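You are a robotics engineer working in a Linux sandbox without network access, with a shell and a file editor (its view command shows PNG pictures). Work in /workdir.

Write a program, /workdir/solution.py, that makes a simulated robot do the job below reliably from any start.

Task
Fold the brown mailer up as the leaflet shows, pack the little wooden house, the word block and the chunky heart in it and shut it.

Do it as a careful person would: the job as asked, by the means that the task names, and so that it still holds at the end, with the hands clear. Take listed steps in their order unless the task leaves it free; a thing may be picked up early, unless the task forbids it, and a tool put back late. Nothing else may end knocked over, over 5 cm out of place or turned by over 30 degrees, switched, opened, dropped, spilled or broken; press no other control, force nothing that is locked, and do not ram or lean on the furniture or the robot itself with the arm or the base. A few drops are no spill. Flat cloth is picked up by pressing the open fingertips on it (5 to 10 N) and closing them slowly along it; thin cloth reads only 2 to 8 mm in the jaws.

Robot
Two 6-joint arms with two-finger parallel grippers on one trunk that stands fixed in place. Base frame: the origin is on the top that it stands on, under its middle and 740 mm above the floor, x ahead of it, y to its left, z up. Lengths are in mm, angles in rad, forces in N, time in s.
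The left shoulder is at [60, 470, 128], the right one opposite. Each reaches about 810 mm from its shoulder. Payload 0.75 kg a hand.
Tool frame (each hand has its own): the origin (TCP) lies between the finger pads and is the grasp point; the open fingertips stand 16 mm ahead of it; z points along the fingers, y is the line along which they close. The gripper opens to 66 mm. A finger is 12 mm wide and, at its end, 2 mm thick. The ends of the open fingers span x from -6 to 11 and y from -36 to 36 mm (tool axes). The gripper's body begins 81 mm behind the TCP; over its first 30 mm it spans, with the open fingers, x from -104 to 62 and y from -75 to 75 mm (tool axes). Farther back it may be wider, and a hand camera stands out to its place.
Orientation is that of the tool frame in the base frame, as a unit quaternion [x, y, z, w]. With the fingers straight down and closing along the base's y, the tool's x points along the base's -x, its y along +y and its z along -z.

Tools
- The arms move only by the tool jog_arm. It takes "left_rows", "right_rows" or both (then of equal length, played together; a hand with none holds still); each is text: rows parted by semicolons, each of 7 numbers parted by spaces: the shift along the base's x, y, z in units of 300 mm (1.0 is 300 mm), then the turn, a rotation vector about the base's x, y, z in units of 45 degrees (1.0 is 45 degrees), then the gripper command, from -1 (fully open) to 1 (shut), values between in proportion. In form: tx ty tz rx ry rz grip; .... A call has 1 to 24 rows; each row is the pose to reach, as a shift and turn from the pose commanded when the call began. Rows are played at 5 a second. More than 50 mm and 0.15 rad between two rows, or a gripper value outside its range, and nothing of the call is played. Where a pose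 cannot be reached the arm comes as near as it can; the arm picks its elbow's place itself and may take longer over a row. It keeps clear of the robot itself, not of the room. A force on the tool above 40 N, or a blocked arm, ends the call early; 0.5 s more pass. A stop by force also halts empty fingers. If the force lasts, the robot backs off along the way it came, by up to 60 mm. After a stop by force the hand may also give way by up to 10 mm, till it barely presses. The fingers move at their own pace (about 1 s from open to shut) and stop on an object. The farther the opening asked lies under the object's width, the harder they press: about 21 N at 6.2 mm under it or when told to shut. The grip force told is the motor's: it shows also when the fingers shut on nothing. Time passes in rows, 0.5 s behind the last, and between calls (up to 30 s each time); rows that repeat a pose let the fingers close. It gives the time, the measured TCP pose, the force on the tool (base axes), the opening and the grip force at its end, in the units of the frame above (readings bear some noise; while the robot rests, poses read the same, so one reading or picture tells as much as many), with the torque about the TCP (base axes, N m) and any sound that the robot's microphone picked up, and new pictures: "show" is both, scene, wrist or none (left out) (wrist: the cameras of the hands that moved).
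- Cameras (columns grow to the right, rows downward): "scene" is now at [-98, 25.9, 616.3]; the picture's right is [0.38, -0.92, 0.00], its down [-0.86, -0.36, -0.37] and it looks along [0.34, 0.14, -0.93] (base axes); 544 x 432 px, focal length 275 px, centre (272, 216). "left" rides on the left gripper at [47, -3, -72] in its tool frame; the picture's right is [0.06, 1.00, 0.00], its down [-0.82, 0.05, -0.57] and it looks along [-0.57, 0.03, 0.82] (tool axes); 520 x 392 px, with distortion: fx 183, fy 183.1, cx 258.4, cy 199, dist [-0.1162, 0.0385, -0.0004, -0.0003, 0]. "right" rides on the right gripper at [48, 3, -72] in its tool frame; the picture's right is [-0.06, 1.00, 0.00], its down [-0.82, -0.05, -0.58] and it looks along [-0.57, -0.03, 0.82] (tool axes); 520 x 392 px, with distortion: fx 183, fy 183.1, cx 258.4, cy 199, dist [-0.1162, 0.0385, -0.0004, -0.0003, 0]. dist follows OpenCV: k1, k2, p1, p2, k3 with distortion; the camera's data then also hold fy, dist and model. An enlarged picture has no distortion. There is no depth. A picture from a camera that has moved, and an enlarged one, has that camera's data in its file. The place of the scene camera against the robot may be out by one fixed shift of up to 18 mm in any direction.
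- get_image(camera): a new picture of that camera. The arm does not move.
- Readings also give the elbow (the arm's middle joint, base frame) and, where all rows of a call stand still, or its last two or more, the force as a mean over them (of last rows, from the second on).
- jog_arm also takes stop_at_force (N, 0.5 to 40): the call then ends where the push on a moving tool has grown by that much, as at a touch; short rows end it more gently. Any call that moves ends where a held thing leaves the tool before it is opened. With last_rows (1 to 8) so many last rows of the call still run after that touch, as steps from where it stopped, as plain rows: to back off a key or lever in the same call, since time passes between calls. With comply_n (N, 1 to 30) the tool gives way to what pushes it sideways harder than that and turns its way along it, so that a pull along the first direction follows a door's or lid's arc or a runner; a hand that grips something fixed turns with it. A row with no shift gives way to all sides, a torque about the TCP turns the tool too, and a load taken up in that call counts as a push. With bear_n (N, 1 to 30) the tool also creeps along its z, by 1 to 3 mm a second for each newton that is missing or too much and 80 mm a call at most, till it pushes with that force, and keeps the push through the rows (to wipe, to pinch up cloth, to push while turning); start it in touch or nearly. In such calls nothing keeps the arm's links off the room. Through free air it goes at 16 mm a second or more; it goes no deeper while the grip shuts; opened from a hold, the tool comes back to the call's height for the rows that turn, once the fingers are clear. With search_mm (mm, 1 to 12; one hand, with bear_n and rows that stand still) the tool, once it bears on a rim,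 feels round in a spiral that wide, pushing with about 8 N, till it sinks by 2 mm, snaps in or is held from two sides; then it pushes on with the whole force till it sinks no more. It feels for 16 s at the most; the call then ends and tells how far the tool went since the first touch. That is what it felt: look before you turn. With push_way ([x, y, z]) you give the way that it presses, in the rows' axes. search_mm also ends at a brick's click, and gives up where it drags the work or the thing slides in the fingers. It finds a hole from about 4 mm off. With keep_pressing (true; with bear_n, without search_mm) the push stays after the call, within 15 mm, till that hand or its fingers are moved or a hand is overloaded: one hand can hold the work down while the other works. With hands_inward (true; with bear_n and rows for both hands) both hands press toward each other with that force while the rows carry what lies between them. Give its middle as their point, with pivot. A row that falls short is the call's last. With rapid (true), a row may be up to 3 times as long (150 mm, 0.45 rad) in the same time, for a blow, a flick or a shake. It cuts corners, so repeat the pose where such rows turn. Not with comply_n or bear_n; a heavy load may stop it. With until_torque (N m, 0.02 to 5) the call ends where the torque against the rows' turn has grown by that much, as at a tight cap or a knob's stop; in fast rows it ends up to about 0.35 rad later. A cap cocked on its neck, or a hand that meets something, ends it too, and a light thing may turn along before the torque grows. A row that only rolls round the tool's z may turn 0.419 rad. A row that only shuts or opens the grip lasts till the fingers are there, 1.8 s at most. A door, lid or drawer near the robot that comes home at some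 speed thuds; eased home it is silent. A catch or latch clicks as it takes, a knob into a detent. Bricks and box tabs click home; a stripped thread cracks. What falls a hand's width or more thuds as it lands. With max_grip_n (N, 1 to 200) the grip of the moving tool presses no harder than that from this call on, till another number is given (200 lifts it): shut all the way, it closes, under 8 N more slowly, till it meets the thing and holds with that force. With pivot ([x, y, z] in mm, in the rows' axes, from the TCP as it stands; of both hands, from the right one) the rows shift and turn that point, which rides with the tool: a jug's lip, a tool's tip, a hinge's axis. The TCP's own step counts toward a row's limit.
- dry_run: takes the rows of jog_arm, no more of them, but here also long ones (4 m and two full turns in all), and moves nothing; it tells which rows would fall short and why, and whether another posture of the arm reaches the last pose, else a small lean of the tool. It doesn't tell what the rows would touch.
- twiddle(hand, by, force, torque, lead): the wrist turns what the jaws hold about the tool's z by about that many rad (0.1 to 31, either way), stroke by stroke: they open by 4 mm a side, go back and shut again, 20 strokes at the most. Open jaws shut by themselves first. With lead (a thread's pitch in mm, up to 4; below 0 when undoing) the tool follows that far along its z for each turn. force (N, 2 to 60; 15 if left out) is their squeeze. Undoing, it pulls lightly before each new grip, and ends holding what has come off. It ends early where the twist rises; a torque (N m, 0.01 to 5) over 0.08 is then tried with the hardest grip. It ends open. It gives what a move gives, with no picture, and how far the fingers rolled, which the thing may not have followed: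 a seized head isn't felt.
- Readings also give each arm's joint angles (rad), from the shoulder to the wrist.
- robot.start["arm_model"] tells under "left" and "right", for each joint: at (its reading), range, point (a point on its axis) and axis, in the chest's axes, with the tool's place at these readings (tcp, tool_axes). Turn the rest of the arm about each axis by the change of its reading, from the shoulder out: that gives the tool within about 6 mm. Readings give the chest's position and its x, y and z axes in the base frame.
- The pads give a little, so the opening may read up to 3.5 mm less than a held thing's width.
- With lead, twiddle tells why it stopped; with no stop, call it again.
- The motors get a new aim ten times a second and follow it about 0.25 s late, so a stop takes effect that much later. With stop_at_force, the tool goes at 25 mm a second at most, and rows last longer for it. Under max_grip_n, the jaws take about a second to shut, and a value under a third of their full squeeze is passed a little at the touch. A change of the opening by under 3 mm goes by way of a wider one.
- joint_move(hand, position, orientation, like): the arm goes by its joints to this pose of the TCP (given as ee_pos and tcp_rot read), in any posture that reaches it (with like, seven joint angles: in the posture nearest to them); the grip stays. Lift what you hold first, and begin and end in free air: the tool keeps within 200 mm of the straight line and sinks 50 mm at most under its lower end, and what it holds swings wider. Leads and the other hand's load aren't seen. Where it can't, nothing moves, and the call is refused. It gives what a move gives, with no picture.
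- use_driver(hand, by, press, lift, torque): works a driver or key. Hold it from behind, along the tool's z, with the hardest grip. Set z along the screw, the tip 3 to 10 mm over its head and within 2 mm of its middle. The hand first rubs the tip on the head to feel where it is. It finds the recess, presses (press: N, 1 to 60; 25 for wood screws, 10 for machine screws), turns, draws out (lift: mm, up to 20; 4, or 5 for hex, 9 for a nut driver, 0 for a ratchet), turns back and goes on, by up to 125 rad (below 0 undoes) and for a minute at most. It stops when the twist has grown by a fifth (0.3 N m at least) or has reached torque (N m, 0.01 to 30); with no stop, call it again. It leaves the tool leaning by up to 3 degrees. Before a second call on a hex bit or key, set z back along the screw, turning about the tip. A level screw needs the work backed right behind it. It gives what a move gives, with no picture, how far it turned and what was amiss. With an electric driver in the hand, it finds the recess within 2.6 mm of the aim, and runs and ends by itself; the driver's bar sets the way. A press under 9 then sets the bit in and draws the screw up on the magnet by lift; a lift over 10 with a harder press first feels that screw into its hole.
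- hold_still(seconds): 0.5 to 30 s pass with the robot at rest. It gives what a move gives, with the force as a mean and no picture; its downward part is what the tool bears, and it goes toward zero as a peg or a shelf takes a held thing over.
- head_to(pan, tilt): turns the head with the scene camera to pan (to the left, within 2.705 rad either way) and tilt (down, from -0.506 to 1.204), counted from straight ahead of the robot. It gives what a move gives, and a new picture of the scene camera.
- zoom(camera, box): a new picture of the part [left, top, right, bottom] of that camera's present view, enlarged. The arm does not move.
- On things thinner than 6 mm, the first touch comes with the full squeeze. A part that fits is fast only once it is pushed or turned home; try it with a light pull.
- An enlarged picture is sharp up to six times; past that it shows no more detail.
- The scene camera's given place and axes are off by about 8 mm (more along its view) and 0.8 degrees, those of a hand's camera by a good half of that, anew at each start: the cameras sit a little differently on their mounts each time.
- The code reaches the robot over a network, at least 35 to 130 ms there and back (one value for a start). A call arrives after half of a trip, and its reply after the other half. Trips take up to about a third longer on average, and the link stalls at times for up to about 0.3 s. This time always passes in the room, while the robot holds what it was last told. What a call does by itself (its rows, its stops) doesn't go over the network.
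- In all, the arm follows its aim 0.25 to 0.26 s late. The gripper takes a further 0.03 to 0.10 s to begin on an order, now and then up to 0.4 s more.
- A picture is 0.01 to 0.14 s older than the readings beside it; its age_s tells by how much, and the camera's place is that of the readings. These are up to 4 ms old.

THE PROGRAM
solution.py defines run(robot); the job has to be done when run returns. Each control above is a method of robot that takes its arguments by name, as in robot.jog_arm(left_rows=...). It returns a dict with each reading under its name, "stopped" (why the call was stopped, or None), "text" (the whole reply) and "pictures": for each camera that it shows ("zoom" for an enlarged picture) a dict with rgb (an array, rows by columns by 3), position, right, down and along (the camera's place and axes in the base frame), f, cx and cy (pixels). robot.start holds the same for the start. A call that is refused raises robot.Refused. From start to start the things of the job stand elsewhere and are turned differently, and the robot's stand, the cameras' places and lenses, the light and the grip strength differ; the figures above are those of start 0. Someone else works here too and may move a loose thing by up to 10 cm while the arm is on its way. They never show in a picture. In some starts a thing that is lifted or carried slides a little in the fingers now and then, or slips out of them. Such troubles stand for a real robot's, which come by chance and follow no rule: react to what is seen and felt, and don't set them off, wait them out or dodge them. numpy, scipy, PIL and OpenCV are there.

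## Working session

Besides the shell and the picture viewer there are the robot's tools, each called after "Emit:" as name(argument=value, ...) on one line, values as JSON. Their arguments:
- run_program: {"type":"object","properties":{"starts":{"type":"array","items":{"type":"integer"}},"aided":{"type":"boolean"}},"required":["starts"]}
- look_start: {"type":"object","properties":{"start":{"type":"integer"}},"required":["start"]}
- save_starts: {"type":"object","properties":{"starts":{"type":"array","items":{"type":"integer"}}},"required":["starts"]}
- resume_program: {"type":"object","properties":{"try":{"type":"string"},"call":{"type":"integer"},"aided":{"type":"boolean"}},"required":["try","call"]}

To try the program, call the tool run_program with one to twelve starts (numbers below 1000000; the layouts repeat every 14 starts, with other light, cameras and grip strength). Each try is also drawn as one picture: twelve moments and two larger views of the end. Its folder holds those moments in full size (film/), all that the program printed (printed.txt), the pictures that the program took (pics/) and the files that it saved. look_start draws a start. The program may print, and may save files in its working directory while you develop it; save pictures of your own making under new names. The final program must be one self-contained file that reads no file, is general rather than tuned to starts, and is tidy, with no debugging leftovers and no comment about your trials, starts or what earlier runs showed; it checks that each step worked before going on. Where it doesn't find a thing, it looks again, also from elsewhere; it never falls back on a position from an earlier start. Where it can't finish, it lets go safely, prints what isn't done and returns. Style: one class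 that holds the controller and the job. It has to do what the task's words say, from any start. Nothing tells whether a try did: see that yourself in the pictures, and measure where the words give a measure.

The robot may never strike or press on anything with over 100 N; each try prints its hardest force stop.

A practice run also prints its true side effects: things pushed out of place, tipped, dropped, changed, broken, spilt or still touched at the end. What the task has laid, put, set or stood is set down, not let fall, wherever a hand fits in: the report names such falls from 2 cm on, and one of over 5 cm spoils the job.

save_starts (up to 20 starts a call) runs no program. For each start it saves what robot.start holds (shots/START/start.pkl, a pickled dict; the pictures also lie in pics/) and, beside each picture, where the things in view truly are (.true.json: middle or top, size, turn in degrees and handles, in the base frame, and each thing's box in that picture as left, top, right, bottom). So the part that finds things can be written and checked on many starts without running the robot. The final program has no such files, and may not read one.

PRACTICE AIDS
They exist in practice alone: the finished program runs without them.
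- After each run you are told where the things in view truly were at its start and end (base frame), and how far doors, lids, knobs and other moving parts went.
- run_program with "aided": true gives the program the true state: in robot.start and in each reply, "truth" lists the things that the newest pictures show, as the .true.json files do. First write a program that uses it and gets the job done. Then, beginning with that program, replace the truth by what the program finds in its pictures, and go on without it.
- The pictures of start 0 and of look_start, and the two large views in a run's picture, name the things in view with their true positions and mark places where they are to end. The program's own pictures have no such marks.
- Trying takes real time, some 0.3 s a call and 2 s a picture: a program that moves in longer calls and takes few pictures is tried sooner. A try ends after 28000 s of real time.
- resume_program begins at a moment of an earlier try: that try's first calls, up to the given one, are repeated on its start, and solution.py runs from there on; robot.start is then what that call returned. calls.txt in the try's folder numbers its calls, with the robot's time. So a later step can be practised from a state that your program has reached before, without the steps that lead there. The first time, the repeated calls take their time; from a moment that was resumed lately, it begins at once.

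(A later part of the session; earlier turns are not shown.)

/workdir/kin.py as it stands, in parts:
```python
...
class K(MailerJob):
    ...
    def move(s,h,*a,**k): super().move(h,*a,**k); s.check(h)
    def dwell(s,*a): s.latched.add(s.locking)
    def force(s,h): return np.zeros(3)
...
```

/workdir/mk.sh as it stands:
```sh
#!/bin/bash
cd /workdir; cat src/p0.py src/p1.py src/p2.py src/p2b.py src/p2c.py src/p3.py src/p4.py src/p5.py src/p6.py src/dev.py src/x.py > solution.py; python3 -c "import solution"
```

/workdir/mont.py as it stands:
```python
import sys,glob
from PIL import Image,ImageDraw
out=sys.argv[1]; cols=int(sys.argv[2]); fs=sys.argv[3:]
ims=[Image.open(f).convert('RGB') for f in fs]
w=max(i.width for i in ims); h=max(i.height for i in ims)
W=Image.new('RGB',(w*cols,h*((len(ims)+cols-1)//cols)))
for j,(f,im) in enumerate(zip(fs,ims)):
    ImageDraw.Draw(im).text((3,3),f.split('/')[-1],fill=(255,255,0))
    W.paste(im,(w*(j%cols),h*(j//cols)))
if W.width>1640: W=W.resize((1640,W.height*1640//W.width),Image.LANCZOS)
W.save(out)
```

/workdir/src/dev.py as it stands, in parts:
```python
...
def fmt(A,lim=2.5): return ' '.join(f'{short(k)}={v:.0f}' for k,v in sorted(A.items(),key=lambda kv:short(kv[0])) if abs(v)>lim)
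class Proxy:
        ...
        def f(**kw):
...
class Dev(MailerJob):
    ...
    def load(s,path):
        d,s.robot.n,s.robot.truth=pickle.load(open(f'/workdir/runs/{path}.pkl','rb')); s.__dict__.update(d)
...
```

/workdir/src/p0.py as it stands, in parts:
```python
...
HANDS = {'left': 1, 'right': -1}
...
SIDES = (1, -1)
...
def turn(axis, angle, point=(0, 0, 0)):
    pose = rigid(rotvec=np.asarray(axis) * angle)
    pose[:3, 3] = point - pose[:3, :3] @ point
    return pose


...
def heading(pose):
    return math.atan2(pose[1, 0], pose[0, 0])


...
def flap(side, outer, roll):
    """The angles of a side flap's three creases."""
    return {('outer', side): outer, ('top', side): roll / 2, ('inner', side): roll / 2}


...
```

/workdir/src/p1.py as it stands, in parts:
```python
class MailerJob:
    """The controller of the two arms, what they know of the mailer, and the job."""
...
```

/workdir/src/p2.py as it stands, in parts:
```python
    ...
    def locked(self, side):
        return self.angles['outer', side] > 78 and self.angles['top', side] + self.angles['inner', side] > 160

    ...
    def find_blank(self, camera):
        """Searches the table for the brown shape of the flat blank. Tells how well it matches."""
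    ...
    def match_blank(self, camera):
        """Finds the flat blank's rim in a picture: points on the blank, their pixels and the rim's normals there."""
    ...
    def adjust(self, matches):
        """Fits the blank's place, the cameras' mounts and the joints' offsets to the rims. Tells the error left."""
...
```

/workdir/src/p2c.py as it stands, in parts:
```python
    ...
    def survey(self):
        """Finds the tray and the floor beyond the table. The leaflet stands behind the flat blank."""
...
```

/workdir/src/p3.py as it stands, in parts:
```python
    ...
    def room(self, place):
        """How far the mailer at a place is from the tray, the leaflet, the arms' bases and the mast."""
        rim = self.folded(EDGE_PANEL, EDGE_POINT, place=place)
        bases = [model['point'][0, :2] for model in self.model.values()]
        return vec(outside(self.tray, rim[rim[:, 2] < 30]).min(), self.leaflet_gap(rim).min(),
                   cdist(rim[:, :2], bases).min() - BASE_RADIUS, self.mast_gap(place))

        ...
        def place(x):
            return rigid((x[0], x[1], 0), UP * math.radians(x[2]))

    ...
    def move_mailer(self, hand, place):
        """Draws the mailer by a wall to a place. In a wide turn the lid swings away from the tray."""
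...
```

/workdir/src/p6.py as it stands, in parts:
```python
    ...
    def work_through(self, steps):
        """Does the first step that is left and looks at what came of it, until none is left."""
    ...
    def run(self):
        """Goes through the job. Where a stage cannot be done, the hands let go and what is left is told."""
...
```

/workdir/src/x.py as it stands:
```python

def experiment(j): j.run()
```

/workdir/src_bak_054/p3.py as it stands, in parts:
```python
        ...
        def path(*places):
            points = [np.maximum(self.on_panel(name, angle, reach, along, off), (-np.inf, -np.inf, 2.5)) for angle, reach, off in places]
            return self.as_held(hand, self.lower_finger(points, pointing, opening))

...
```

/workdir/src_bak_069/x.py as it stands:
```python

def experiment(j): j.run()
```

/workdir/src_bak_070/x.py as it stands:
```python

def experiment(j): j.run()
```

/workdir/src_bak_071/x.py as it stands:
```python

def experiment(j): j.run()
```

```bash
cd /workdir
ls runs/071_start205 runs/071_start205/pics | tr '\n' ' '; head -c 1500 runs/071_start205/calls.txt
```

```text
runs/071_start205: calls.txt film film.png pics printed.txt solution.py  runs/071_start205/pics: 000_left.json 000_left.png 000_right.json 000_right.png 000_scene.json 000_scene.png 006_scene.json 006_scene.png 007_zoom.json 007_zoom.png 010_left.json 010_left.png 014_left.json 014_left.png 017_left.json 017_left.png 022_left.json 022_left.png 026_left.json 026_left.png 030_left.json 030_left.png 034_left.json 034_left.png 040_right.json 040_right.png 043_right.json 043_right.png 047_right.json 047_right.png 051_right.json 051_right.png 055_right.json 055_right.png 059_right.json 059_right.png 063_right.json 063_right.png 066_scene.json 066_scene.png 082_zoom.json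 082_zoom.png 097_zoom.json 097_zoom.png 126_zoom.json 126_zoom.png 142_zoom.json 142_zoom.png 187_zoom.json 187_zoom.png 217_zoom.json 217_zoom.png 251_zoom.json 251_zoom.png 288_zoom.json 288_zoom.png 316_zoom.json 316_zoom.png 341_zoom.json 341_zoom.png 374_zoom.json 374_zoom.png 386_zoom.json 386_zoom.png 422_zoom.json 422_zoom.png 436_zoom.json 436_zoom.png 471_zoom.json 471_zoom.png 482_zoom.json 482_zoom.png 509_zoom.json 509_zoom.png 522_zoom.json 522_zoom.png 564_zoom.json 564_zoom.png 599_zoom.json 599_zoom.png 625_zoom.json 625_zoom.png 656_zoom.json 656_zoom.png 682_zoom.json 682_zoom.png 1 3.2 s jog_arm
2 4.0 s joint_move
3 5.4 s jog_arm
4 6.2 s joint_move
5 7.3 s head_to
6 7.6 s zoom
7 10.0 s jog_arm
8 11.0 s hold_still
9 11.1 s get_image
10 14.2 s jog_arm
11 15.2 s hold_still
12 15.3 s get_image
13 17.1 s jog_arm
14 18.1 s hold_still
15 18.2 s get_image
16 23.7 s jog_arm
17 24.5 s jog_arm
18 25.6 s hold_still
19 25.6 s get_image
20 30.0 s jog_arm
21 31.1 s hold_still
22 31.1 s get_image
23 34.3 s jog_arm
24 35.4 s hold_still
25 35.5 s get_image
26 39.5 s jog_arm
27 40.5 s hold_still
28 40.6 s get_image
29 43.6 s jog_arm
30 44.3 s joint_move
31 46.7 s jog_arm
32 47.8 s hold_still
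33 47.8 s get_image
34 50.6 s jog_arm
35 51.7 s hold_still
36 51.8 s get_image
37 53.5 s jog_arm
38 54.6 s hold_still
39 54.7 s get_image
40 60.4 s jog_arm
41 61.5 s hold_still
42 61.5 s get_image
43 65.5 s jog_arm
44 66.6 s hold_still
45 66.6 s get_image
46 69.6 s jog_arm
47 70.7 s hold_still
48 70.7 s get_image
49 74.7 s jog_arm
50 75.8 s hold_still
51 75.8 s get_image
52 78.6 s jog_arm
53 79.4 s joint_move
54 80.5 s head_to
55 88.9 s jog_arm
56 90.7 s jog_arm
57 91.5 s jog_arm
58 92.9 s jog_arm
59 94.0 s jog_arm
60 99.5 s jog_arm
61 102.8 s jog_arm
62 103.8 s jog_arm
63 105.7 s jog_arm
64 108.8 s jog_arm
65 109.6 s joint_move
66 109.7 s zoom
67 119.8 s jog_arm
68 121.6 s jog_arm
69 122.4 s jog_arm
70 123.2 s jog_arm
71 124.6 s jog_arm
72 126.0 s jog_arm
73 127.5 s jog_arm
74 128.5 s jog_arm
75 130.3 s jog_arm
76 133.7 s jog_arm
77 134.5 s joint_move
78 134.6 s zoom
79 140.3 s jog
```

View /workdir/runs/071_start205/film.png

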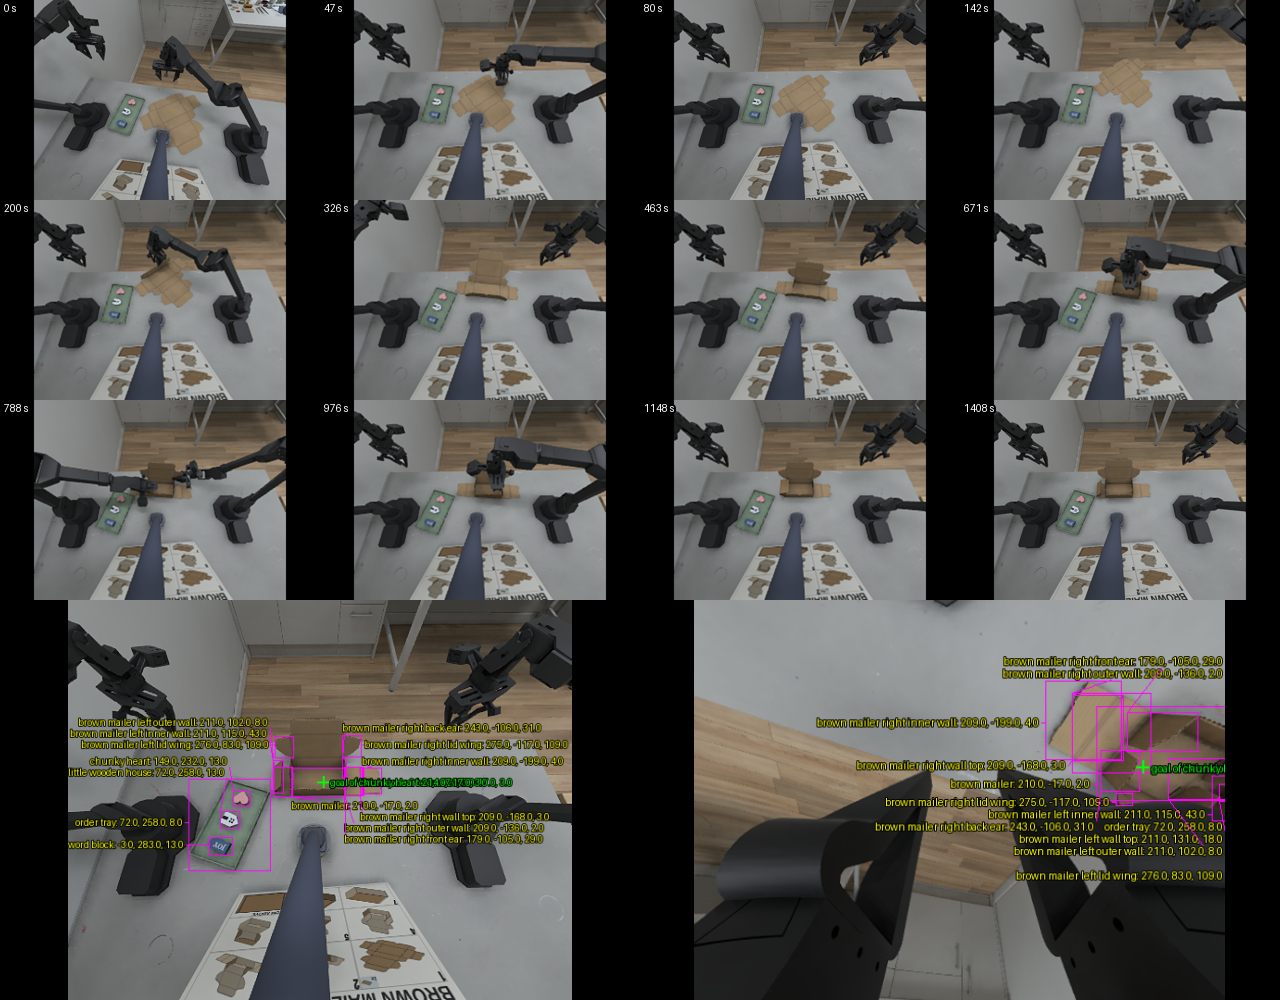

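```bash
cd /workdir && python3 mont.py v/a.png 4 runs/071_start205/pics/{097,126,142,341,374,386,422,436,471,482,509,522}_zoom.png && python3 - <<'E'
import cv2
im=cv2.imread('/workdir/v/a.png'); print(im.shape); cv2.imwrite('/workdir/v/a.png',cv2.resize(im,None,fx=0.75,fy=0.75,interpolation=cv2.INTER_AREA))
E
grep zoom runs/071_start205/calls.txt | tr '\n' ';'; echo; grep zoom runs/071_start207/calls.txt | tr '\n' ';'; ls runs/071_start207/pics | grep zoom.png | tr '\n' ' '
```

```text
(976, 1640, 3)
6 7.6 s zoom;66 109.7 s zoom;78 134.6 s zoom;101 189.8 s zoom;115 223.5 s zoom;154 315.9 s zoom;181 383.5 s zoom;211 464.3 s zoom;245 549.0 s zoom;271 608.6 s zoom;295 663.8 s zoom;326 732.6 s zoom;337 754.8 s zoom;371 839.5 s zoom;385 863.8 s zoom;418 944.5 s zoom;429 968.2 s zoom;455 1025.4 s zoom;467 1052.4 s zoom;507 1148.7 s zoom;541 1228.8 s zoom;566 1284.3 s zoom;596 1347.9 s zoom;622 1408.2 s zoom;
6 8.0 s zoom;64 104.2 s zoom;87 160.8 s zoom;99 189.0 s zoom;111 214.7 s zoom;147 305.0 s zoom;169 362.0 s zoom;200 445.7 s zoom;230 526.7 s zoom;242 551.4 s zoom;264 611.2 s zoom;285 666.5 s zoom;313 734.2 s zoom;324 757.5 s zoom;361 846.9 s zoom;374 871.2 s zoom;401 928.5 s zoom;420 970.5 s zoom;447 1030.5 s zoom;471 1084.0 s zoom;496 1137.6 s zoom;520 1195.1 s zoom;007_zoom.png 079_zoom.png 109_zoom.png 124_zoom.png 138_zoom.png 180_zoom.png 205_zoom.png 240_zoom.png 273_zoom.png 286_zoom.png 309_zoom.png 332_zoom.png 362_zoom.png 373_zoom.png 412_zoom.png 426_zoom.png 454_zoom.png 474_zoom.png 502_zoom.png 527_zoom.png 553_zoom.png 578_zoom.png 
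```

View /workdir/v/a.png

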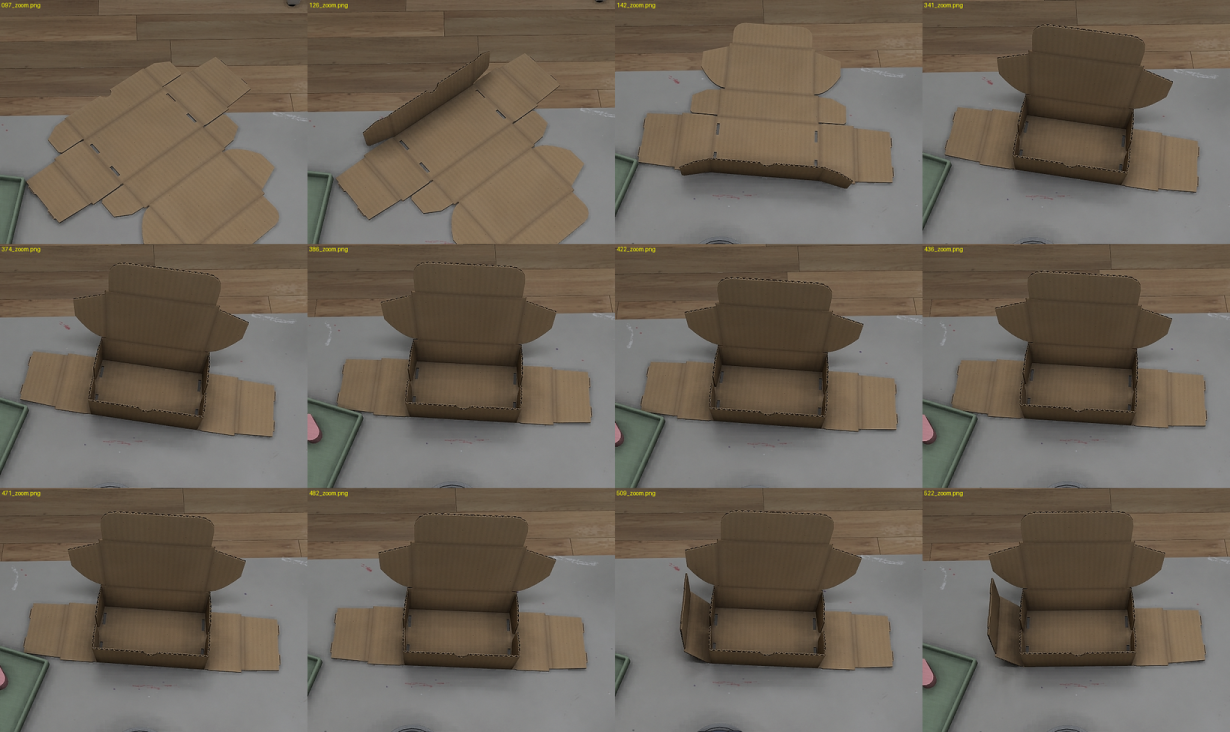

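```bash
cd /workdir && python3 - <<'E'
import cv2,numpy as np
def m(run,ns,out,cols):
    ims=[]
    for n in ns:
        im=cv2.imread(f'runs/{run}/pics/{n}_zoom.png')[30:340,20:520].copy(); im=np.clip(im*1.4,0,255).astype(np.uint8); cv2.putText(im,f'{run[-3:]} {n}',(3,14),0,0.5,(0,255,255)); ims.append(im)
    while len(ims)%cols: ims.append(ims[0]*0)
    cv2.imwrite(out,np.vstack([np.hstack(ims[i:i+cols]) for i in range(0,len(ims),cols)]))
m('071_start205',[251,288,316,341,522,564,599,625,682],'v/a.png',3)
m('071_start207',[426,454,474,502,527,578],'v/b.png',3)
E
```

```text
(no output)
```

View /workdir/v/a.png

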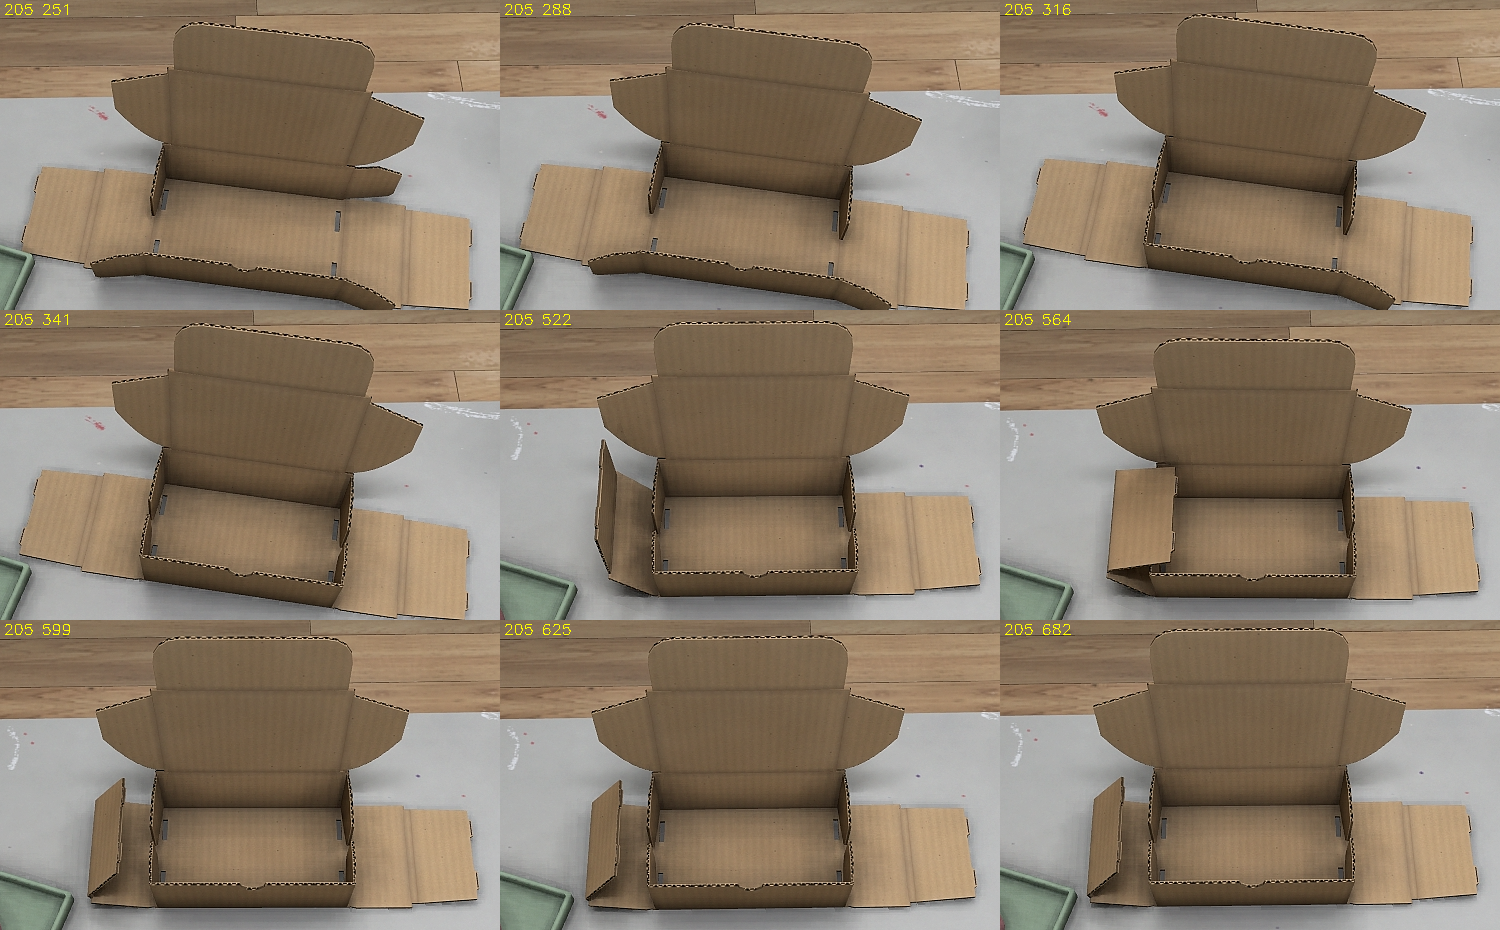

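View /workdir/v/b.png

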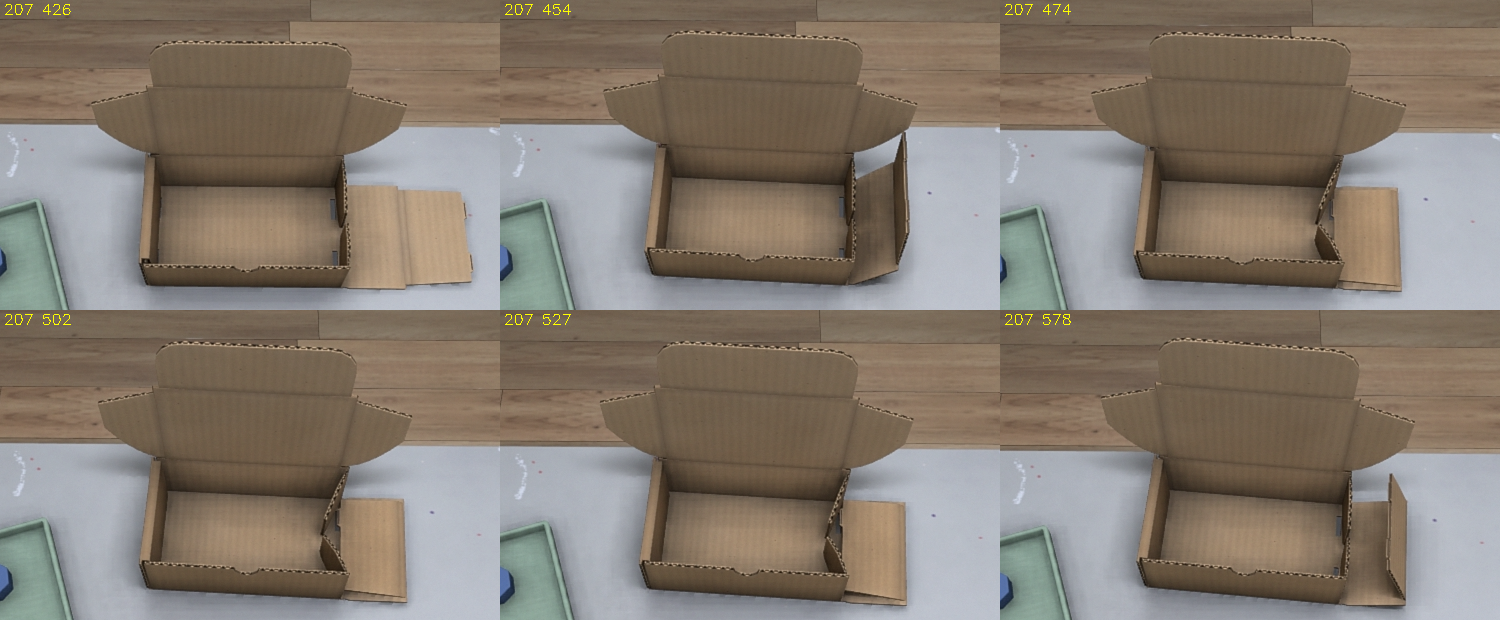

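```bash
cd /workdir && sed -n 40,80p kin.py; cat runs/071_start207/pics/454_zoom.json; cat runs/071_start207/pics/000_scene.json; ls runs/071_start207/pics | grep scene
```

```text
    def rehearse(s,*a): s.count=getattr(s,'count',0)+1; return super().rehearse(*a)
    def arrange(s,*a):
        s.count=0; r=super().arrange(*a)
        if s.count>3: print(f' ({s.count}x {a[0].__name__})',end='')
        return r
    def easiest(s,hand,*paths,**k):
        if s.robot is None: return super().easiest(hand,*paths,**k)
        try: p=super().easiest(hand,*paths,**k)
        except Failed:
            if s.now not in s.told: s.told.add(s.now); print(' UNREACH',hand[0],*[f"{min(9,s.posture(hand,[x@turn(UP,h) for x in p])[0]):.1f}/{s.clearance(hand,[x@turn(UP,h) for x in p],k.get('angles'),k.get('beside')):.0f}" for p in paths[:8] for h in (0,np.pi)[:1+k.get('either_finger',1)]],end='')
            raise
        a,b=s.posture(hand,p)[0],s.clearance(hand,p[:k.get('until')],k.get('angles'),k.get('beside'))
        if a>0.95 or b<5.5 or s.loud: print(f' [{s.now} {hand[0]} {a:.1f}/{b:.0f}{s.what(hand,p,k) if b<8 else ""}]',end='')
        return p
    def what(s,hand,p,k):
        A=k.get('angles'); best=(99,)
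        P=[(i,x) for i,e in enumerate(zip(p,p[1:])) for x in steps_between(*e,1+int(distance(*e)/12))]+[(0,p[0])] if not isinstance(A,list) else list(enumerate(p))
        for i,x in P:
            o=np.vstack([apply(y,HAND_RIM) for y in k.get('beside') or [s.goal(s.other(hand))]])
            pts=np.vstack([s.folded(CARD_PANEL,CARD_POINT,A[i] if isinstance(A,list) else A),o]); d=np.abs(apply(np.linalg.inv(x),pts)[:,None]-HAND_BOXES.mean(2))-np.diff(HAND_BOXES)[...,0]/2
            d=np.linalg.norm(np.maximum(d,0),axis=2)+np.minimum(d.max(2),0); a,b=np.unravel_index(d.argmin(),d.shape)
            if d.min()<best[0]: best=(d.min(),i,b,S.short(list(PANELS)[CARD_PANEL[a]]) if a<len(CARD_PANEL) else 'hand')
        return f' p{best[1]}b{best[2]}{best[3]}' if best[0]<14 else ' room'
    def route(s,hand,near):
        q=super().route(hand,near); st=s.forward(hand,near)[0]; P=steps_between(st,s.forward(hand,q)[0],10)+[s.forward(hand,x)[0] for x in np.linspace(q,s.relay(hand,q),40)]
        g=(s.gaps(hand,P,opening=s.opening[hand])+[max(0,20-0.5*np.linalg.norm(p[:3,3]-st[:3,3])) for p in P]).min()
        if g<6: print(f' <route {s.now} {hand[0]} {g:.0f}>',end='')
        return q
    def attempt(s,step,*a):
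        s.now=step.__name__+':'+a[0][0]
        try: step(*a)
        except Failed as e:
            print(' FAILED',s.now,end='')
            for h in HANDS: s.park(h)
        if step.__name__[:4]=='bend':
            for k in SIDES: s.angles['ear',k,FRONT if step.__name__[5]=='f' else BACK]=-13
        if step.__name__ in('move_mailer','drag_blank'): print(f' {s.now[0]}{s.now[-1]}->({s.place[0,3]:.0f},{s.place[1,3]:.0f},{np.degrees(heading(s.place)):.0f})',end='')
if __name__=='__main__':
    for lay in map(int,sys.argv[1:]):
        j=K(lay); print(lay,':',end='')
        try: j.work_through(j.box_steps); j.pack_things(); j.work_through(j.lid_steps)
{"position": [-93.0, 0.1, 616.1], "right": [0.0017, -1.0, 0.0], "down": [-0.9295, -0.0015, -0.3688], "along": [0.3688, 0.0006, -0.9295], "f": 712.4, "cx": 256.5, "cy": 304.1, "age_s": 0.101}{"position": [-97.3, 21.3, 615.6], "right": [0.3223, -0.9466, 0.0], "down": [-0.8823, -0.3004, -0.3624], "along": [0.343, 0.1168, -0.932], "f": 230.5, "cx": 272.0, "cy": 216.0, "age_s": 0.107}000_scene.json
000_scene.png
006_scene.json
006_scene.png
066_scene.json
066_scene.png
```

```bash
cd /workdir && ./mk.sh && cat > rep.py <<'E'
"""rep.py RUN_startK [first last]: replays the box stage of an unaided run offline, with its real pictures"""
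import glob,os,kin
from kin import *
def pic(f):
    d={k:(np.array(v) if isinstance(v,list) else v) for k,v in json.load(open(f)).items()}; d['rgb']=cv2.imread(f[:-4]+'png')[...,::-1].copy(); return d
class P(K):
    def corrected(s,shot,*a):
        if shot is None: return
        return MailerJob.corrected(s,shot,*a)
    def scene_shot(s,*a):
        s.file=s.zooms.pop(0); return 'scene',pic(s.file),s.view
    def look(s,changed=None,before=None):
        guess=(s.place.copy(),dict(s.angles)); n=len(s.zooms)
        sh=MailerJob.look(s,changed,before)
        print(f"\n   {os.path.basename(s.file)[:3]} {sh:.2f} {s.place[:2,3].round()} {np.degrees(heading(s.place)):.0f}",fmt({k:v for k,v in s.angles.items() if abs(v-(before or guess)[1][k])>2.5 or k in (changed or ())},-1),'WIDE'*(n-len(s.zooms)>1),end=' ',flush=True)
        s.looks.append((int(os.path.basename(s.file)[:3]),s.corrected(('scene',pic(s.file),s.view)),s.place.copy(),dict(s.angles),guess,before,changed))
    def attempt(s,step,*a): print('->',step.__name__,a[0],end=''); super().attempt(step,*a)
    def __deepcopy__(s,memo):
        d=copy.copy(s); d.__dict__={k:(v if k in('looks','zooms','view') else copy.deepcopy(v,memo)) for k,v in s.__dict__.items()}; return d
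def start(run):
    j=P(int(run.split('start')[1])%14); j.looks=[]
    sc=sorted(glob.glob(f'runs/{run}/pics/*_scene.json')); j.zooms=sorted(glob.glob(f'runs/{run}/pics/*_zoom.json'))
    j.view=pic(sc[1]); j.find_blank(j.view); shot=j.scene_shot()
    for _ in range(2): j.adjust([(shot,j.match_blank(j.corrected(shot)))])
    j.offset={h:np.zeros(6) for h in HANDS}
    j.view=pic(sc[-1]); j.survey(); return j
if __name__=='__main__':
    j=start(sys.argv[1])
    try: j.work_through(j.box_steps)
    except (Failed,IndexError) as e: print('END',e)
    pickle.dump(j.looks,open(f'runs/{sys.argv[1]}/looks.pkl','wb'))
E
(OMP_NUM_THREADS=1 python3 rep.py 071_start205 > k1.txt 2>&1 & OMP_NUM_THREADS=1 python3 rep.py 071_start207 > k2.txt 2>&1; wait); cut -c1-210 k1.txt; echo; cut -c1-210 k2.txt
```

```text
 (4x bend_front)-> drag_blank right dr->(340,-10,125)
   082 0.93 [326.  -9.] 128    (4x bend_front)-> drag_blank right dr->(344,-9,128)
   097 0.91 [337.  -8.] 129   -> bend_front leftTraceback (most recent call last):
  File "/workdir/rep.py", line 29, in <module>
    try: j.work_through(j.box_steps)
         ~~~~~~~~~~~~~~^^^^^^^^^^^^^
  File "/workdir/solution.py", line 2080, in work_through
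    self.look(changed, before)
    ~~~~~~~~~^^^^^^^^^^^^^^^^^
  File "/workdir/rep.py", line 15, in look
    print(f"\n   {os.path.basename(s.file)[:3]} {sh:.2f} {s.place[:2,3].round()} {np.degrees(heading(s.place)):.0f}",fmt({k:v for k,v in s.angles.items() if abs(v-(before or guess)[1][k])>2.5 or k in (changed o
                                                                                                                                                                   ~~~~~~~~~~~~~~~~~~~~^^^
KeyError: ('outer', None)

 (4x bend_front)-> drag_blank right dr->(269,-117,65)
   079 0.98 [ 261. -116.] 65   -> bend_front rightTraceback (most recent call last):
  File "/workdir/rep.py", line 29, in <module>
    try: j.work_through(j.box_steps)
         ~~~~~~~~~~~~~~^^^^^^^^^^^^^
  File "/workdir/solution.py", line 2080, in work_through
    self.look(changed, before)
    ~~~~~~~~~^^^^^^^^^^^^^^^^^
  File "/workdir/rep.py", line 15, in look
    print(f"\n   {os.path.basename(s.file)[:3]} {sh:.2f} {s.place[:2,3].round()} {np.degrees(heading(s.place)):.0f}",fmt({k:v for k,v in s.angles.items() if abs(v-(before or guess)[1][k])>2.5 or k in (changed o
                                                                                                                                                                   ~~~~~~~~~~~~~~~~~~~~^^^
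KeyError: ('outer', None)
```

```bash
cd /workdir && sed -i 's/def dwell(s,\*a): s.latched.add(s.locking)/def dwell(s,*a): s.locking and s.latched.add(s.locking)/' kin.py && python3 - <<'E'
s=open('/workdir/rep.py').read()
s=s.replace("class P(K):\n","class P(K):\n    def dwell(s,*a): pass\n")
s=s.replace("        s.looks.append(","        s.latched|={k for k in SIDES if s.locked(k) and s.angles['outer',k]>85}\n        s.looks.append(")
open('/workdir/rep.py','w').write(s)
E
(OMP_NUM_THREADS=1 python3 rep.py 071_start205 > k1.txt 2>&1 & OMP_NUM_THREADS=1 python3 rep.py 071_start207 > k2.txt 2>&1; wait); cut -c1-210 k1.txt; echo; cut -c1-210 k2.txt
```

```text
 (4x bend_front)-> drag_blank right dr->(340,-10,125)
   082 0.93 [326.  -9.] 128    (4x bend_front)-> drag_blank right dr->(344,-9,128)
   097 0.91 [337.  -8.] 129   -> bend_front left
   126 0.91 [336. -11.] 129 FW=87 e+f=-14 e-f=-14  -> move_mailer right mr->(213,-56,-92)
   142 0.95 [219. -55.] -95 FW=87  -> raise_back right
   187 0.89 [217. -45.] -97 BW=54 e+b=8 lid=-2 w+=9 w-=4  -> bend_back right
   217 0.92 [216. -42.] -97 BW=87 e+b=-12 e-b=-13 w+=3 w-=2  -> fold_back_ear left [fold_back_ear:l l 0.5/4 p10b1e-f]
   251 0.93 [216. -43.] -98 e-b=85  -> fold_back_ear right [fold_back_ear:r r 0.4/4 p10b1e+f]
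   288 0.94 [215. -42.] -99 e+b=86  -> fold_front_ear left
   316 0.92 [218. -44.] -99 e-f=87  -> fold_front_ear right
   341 0.92 [219. -44.] -99 e+f=87  -> raise_side left
   374 0.88 [220. -41.] -99 BW=84 i-=0 o-=94 t-=4  -> move_mailer right mr->(215,-20,-90)
   386 0.90 [223.   1.] -94 FW=87 i-=3 o-=0  -> move_mailer left ml->(213,-56,-92)
   422 0.91 [220.  -3.] -95 BW=89 FW=85  -> move_mailer left ml->(213,-56,-92)
   436 0.91 [219.   1.] -94 FW=87  -> move_mailer left ml->(213,-56,-92)
   471 0.90 [221.   1.] -94 FW=87  -> raise_side left
   482 0.91 [215. -56.] -93 e-f=83 i-=1 o-=-0  -> raise_side left
   509 0.92 [216. -53.] -93 e-f=87 i-=11 o-=51 t-=29  -> move_mailer right mr->(215,-20,-90)
   522 0.92 [218.   5.] -89 FW=87 i-=14 t-=25  -> lock_side left
   564 0.91 [218.   3.] -91 BW=89 e-f=90 i-=60 o-=52 t-=58  -> lock_side left
   599 0.91 [216.   3.] -90 BW=85 e-f=87 i-=54 o-=12 t-=62  -> raise_side left
   625 0.92 [215.   6.] -89 o-=12  -> raise_side left
   656 0.93 [215.   7.] -89 o-=12  END raise_side did not succeed

 (4x bend_front)-> drag_blank right dr->(269,-117,65)
   079 0.98 [ 261. -116.] 65   -> bend_front right
   109 0.91 [ 258. -114.] 64 FW=83 e+f=-13 e-f=-14  -> move_mailer right mr->(215,-20,-173)
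   124 0.75 [197. -16.] -173 FW=87 lid=4  -> move_mailer right mr->(223,-74,-94)
   138 0.97 [210. -80.] -95 FW=86 tuck=-1 w+=1 w-=-0  -> raise_back right
   180 0.89 [207. -74.] -96 BW=54 e+b=8 e-b=5 tuck=2  -> bend_back right
   205 0.89 [206. -72.] -96 BW=87 e+b=-13 e-b=-13  -> fold_back_ear left [fold_back_ear:l l 0.6/4 p10b1e-f]
   240 0.87 [204. -74.] -96 e-b=86  -> fold_back_ear right [fold_back_ear:r r 0.6/4 p10b1e+f]
   273 0.87 [200. -68.] -98 e+b=87  -> move_mailer left ml->(223,-73,-94)
   286 0.90 [211. -79.] -94 FW=86  -> fold_front_ear left
   309 0.86 [212. -78.] -94 e-f=83  -> fold_front_ear right
   332 0.84 [214. -78.] -95 e+f=87  -> raise_side left
   362 0.84 [214. -79.] -95 i-=25 o-=47 t-=23  -> move_mailer left ml->(215,-20,-90)
   373 0.87 [199. -17.] -90 FW=86 i-=13 o-=50 t-=28  -> lock_side left
   412 0.88 [198. -19.] -91 BW=90 i-=89 o-=89 t-=90  -> raise_side right
   426 0.89 [198. -15.] -91 e-b=90 e-f=90 o+=-0  -> raise_side right
   454 0.85 [205. -16.] -93 FW=89 i+=91 o+=46 t+=88  -> lock_side right <route lock_side:r r -4> <route lock_side:r r 5>
   474 0.82 [208. -11.] -93 e+b=112 e+f=113 o+=-0 t+=96  -> raise_side right
   502 0.83 [211. -11.] -93 i+=87 o+=1  -> raise_side right
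   527 0.83 [212. -10.] -94 e+b=108 e+f=110 o+=1  -> raise_side right
   553 0.81 [215.  -9.] -95 e+b=87 e+f=87 o+=11 t+=88  END raise_side did not succeed
```

```bash
cd /workdir
for f in runs/0{59,61,62,69,70}_*/log.txt; do awk -v f=${f:5:11} '/^(raise_side|lock_side)/{s=$1" "$2; c[s]++; p=1; next} p&&/FAILED/{print f,s,$0} p&&/SEEN/{ if (c[s]>1 || prev[s]) print f,s,c[s],substr($0,1,150); last[s]=substr($0,1,150); p=0}' $f; done | cut -c1-200 | head -40
```

```text
059_start16 raise_side right    FAILED 390 a pose was out of reach
059_start16 raise_side right    FAILED 413 a pose was out of reach
059_start16 raise_side right 2   #425 SEEN 0.93 5s [208. -20.] -92 o+=-0 | ERR [ 1. -0.] -0  t+:0
059_start16 raise_side right 3   #460 SEEN 0.92 2s [209. -17.] -92 i+=13 o+=52 t+=29 | ERR [ 1. -0.] 0  t+:41
059_start21 raise_side right    FAILED 413 a pose was out of reach
059_start21 raise_side right 2   #455 SEEN 0.91 2s [190.  -8.] -92 e+f=87 i+=14 o+=52 t+=27 | ERR [-0. -1.] 0 e-b=-6 t+:40
059_start22 lock_side left 2   #446 SEEN 0.92 3s [202. -43.] -88 i-=90 o-=89 t-=89 | ERR [ 1. -1.] -1  t-:78
059_start25 raise_side left    FAILED 321 the right hand cannot reach its work
059_start25 raise_side left    FAILED 323 the right hand cannot reach its work
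059_start25 raise_side left 2   #325 SEEN 0.94 7s [215. -79.] -100 o-=-0 | ERR [ 1. -0.] 0 
059_start25 raise_side left    FAILED 325 the right hand cannot reach its work
059_start25 raise_side left 3   #327 SEEN 0.93 7s [215. -79.] -100 o-=-0 | ERR [ 1. -0.] 0 
059_start25 raise_side left    FAILED 327 the right hand cannot reach its work
059_start25 raise_side left 4   #329 SEEN 0.94 6s [215. -79.] -100 o-=-0 | ERR [ 1. -0.] 0 
059_start25 raise_side left    FAILED 329 the right hand cannot reach its work
059_start25 raise_side left 5   #331 SEEN 0.93 6s [215. -79.] -100 o-=-0 | ERR [ 1. -0.] 0 
061_start39 lock_side left    FAILED 421 stopped in row 3 (left hand): the force on the tool passed its limit at 46 N (the readings are from 
061_start39 lock_side left 2   #499 SEEN 0.92 3s [202. -14.] -96 BW=90 i-=89 o-=89 t-=90 | ERR [ 0. -1.] -0  t-:80
062_start44 lock_side left 2   #433 SEEN 0.93 3s [206. -24.] -91 i-=90 o-=89 t-=89 | ERR [ 1. -0.] 0  t-:81
062_start45 lock_side right 2   #461 SEEN 0.78 5s [202.  -5.] -93 o+=88 | ERR [ 2. -1.] -0 e+b=-4 e+f=-5 e-b=-4 o-=8 t+:82
062_start49 lock_side left 2   #414 SEEN 0.91 3s [192. -22.] -92 i-=90 o-=89 t-=89 | ERR [-0. -0.] -0  t-:80
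```

```bash
cd /workdir && cat > t_.py <<'E'
from rep import *
j=start('071_start205')
L=pickle.load(open('runs/071_start205/looks.pkl','rb'))
n,cam,P0,A,*_=[l for l in L if l[0]==126][0]; j.place,j.angles=P0,A
P1=[l for l in L if l[0]==142][0][4][0]
print('tray',np.round(j.tray[0],2).tolist(),j.tray[1].round())
o=MailerJob.demand_room
def dr(s,course):
    c=[s.place,*course]
    for p in c: print(p[:2,3].round(),round(np.degrees(heading(p))),s.room(p).round())
    o(s,course); print(s.hardest)
MailerJob.demand_room=dr
j.now='x'; j.hardest=0; j.move_mailer('right',P1)
E
python3 t_.py; python3 mont.py v/a.png 3 runs/071_start205/film/0{3,4,5}*.png
```

```text
tray [[-0.12, -0.99], [0.99, -0.12], [0.12, 0.99], [-0.99, 0.12]] [-213.  228.  370.   37.]
[336. -11.] 129 [  7. 119. 169. 295.]
[316. -13.] 137 [ 27. 102. 154. 256.]
[296. -14.] 144 [ 51.  88. 143. 217.]
[276. -16.] 152 [ 78.  79. 136. 179.]
[255. -17.] 160 [106.  73. 126. 141.]
[235. -19.] 167 [127.  70. 114. 103.]
[215. -20.] 175 [140.  69. 105.  67.]
[215. -20.] -177 [123.  78. 112.  51.]
[215. -20.] -169 [107.  77. 127.  38.]
[215. -20.] -162 [ 93.  73. 146.  32.]
[215. -20.] -154 [ 82.  73. 154.  34.]
[215. -20.] -146 [ 72.  76. 168.  44.]
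[215. -20.] -138 [ 58.  73. 174.  59.]
[215. -20.] -131 [ 42.  73. 163.  77.]
[215. -20.] -123 [ 25.  75. 158.  96.]
[235. -25.] -115 [ 22.  92. 163. 132.]
[258. -31.] -107 [ 21. 115. 165. 167.]
[214. -45.] -100 [ 22.  89. 134. 130.]
[213. -56.] -92 [ 33.  97. 125. 126.]
0
```

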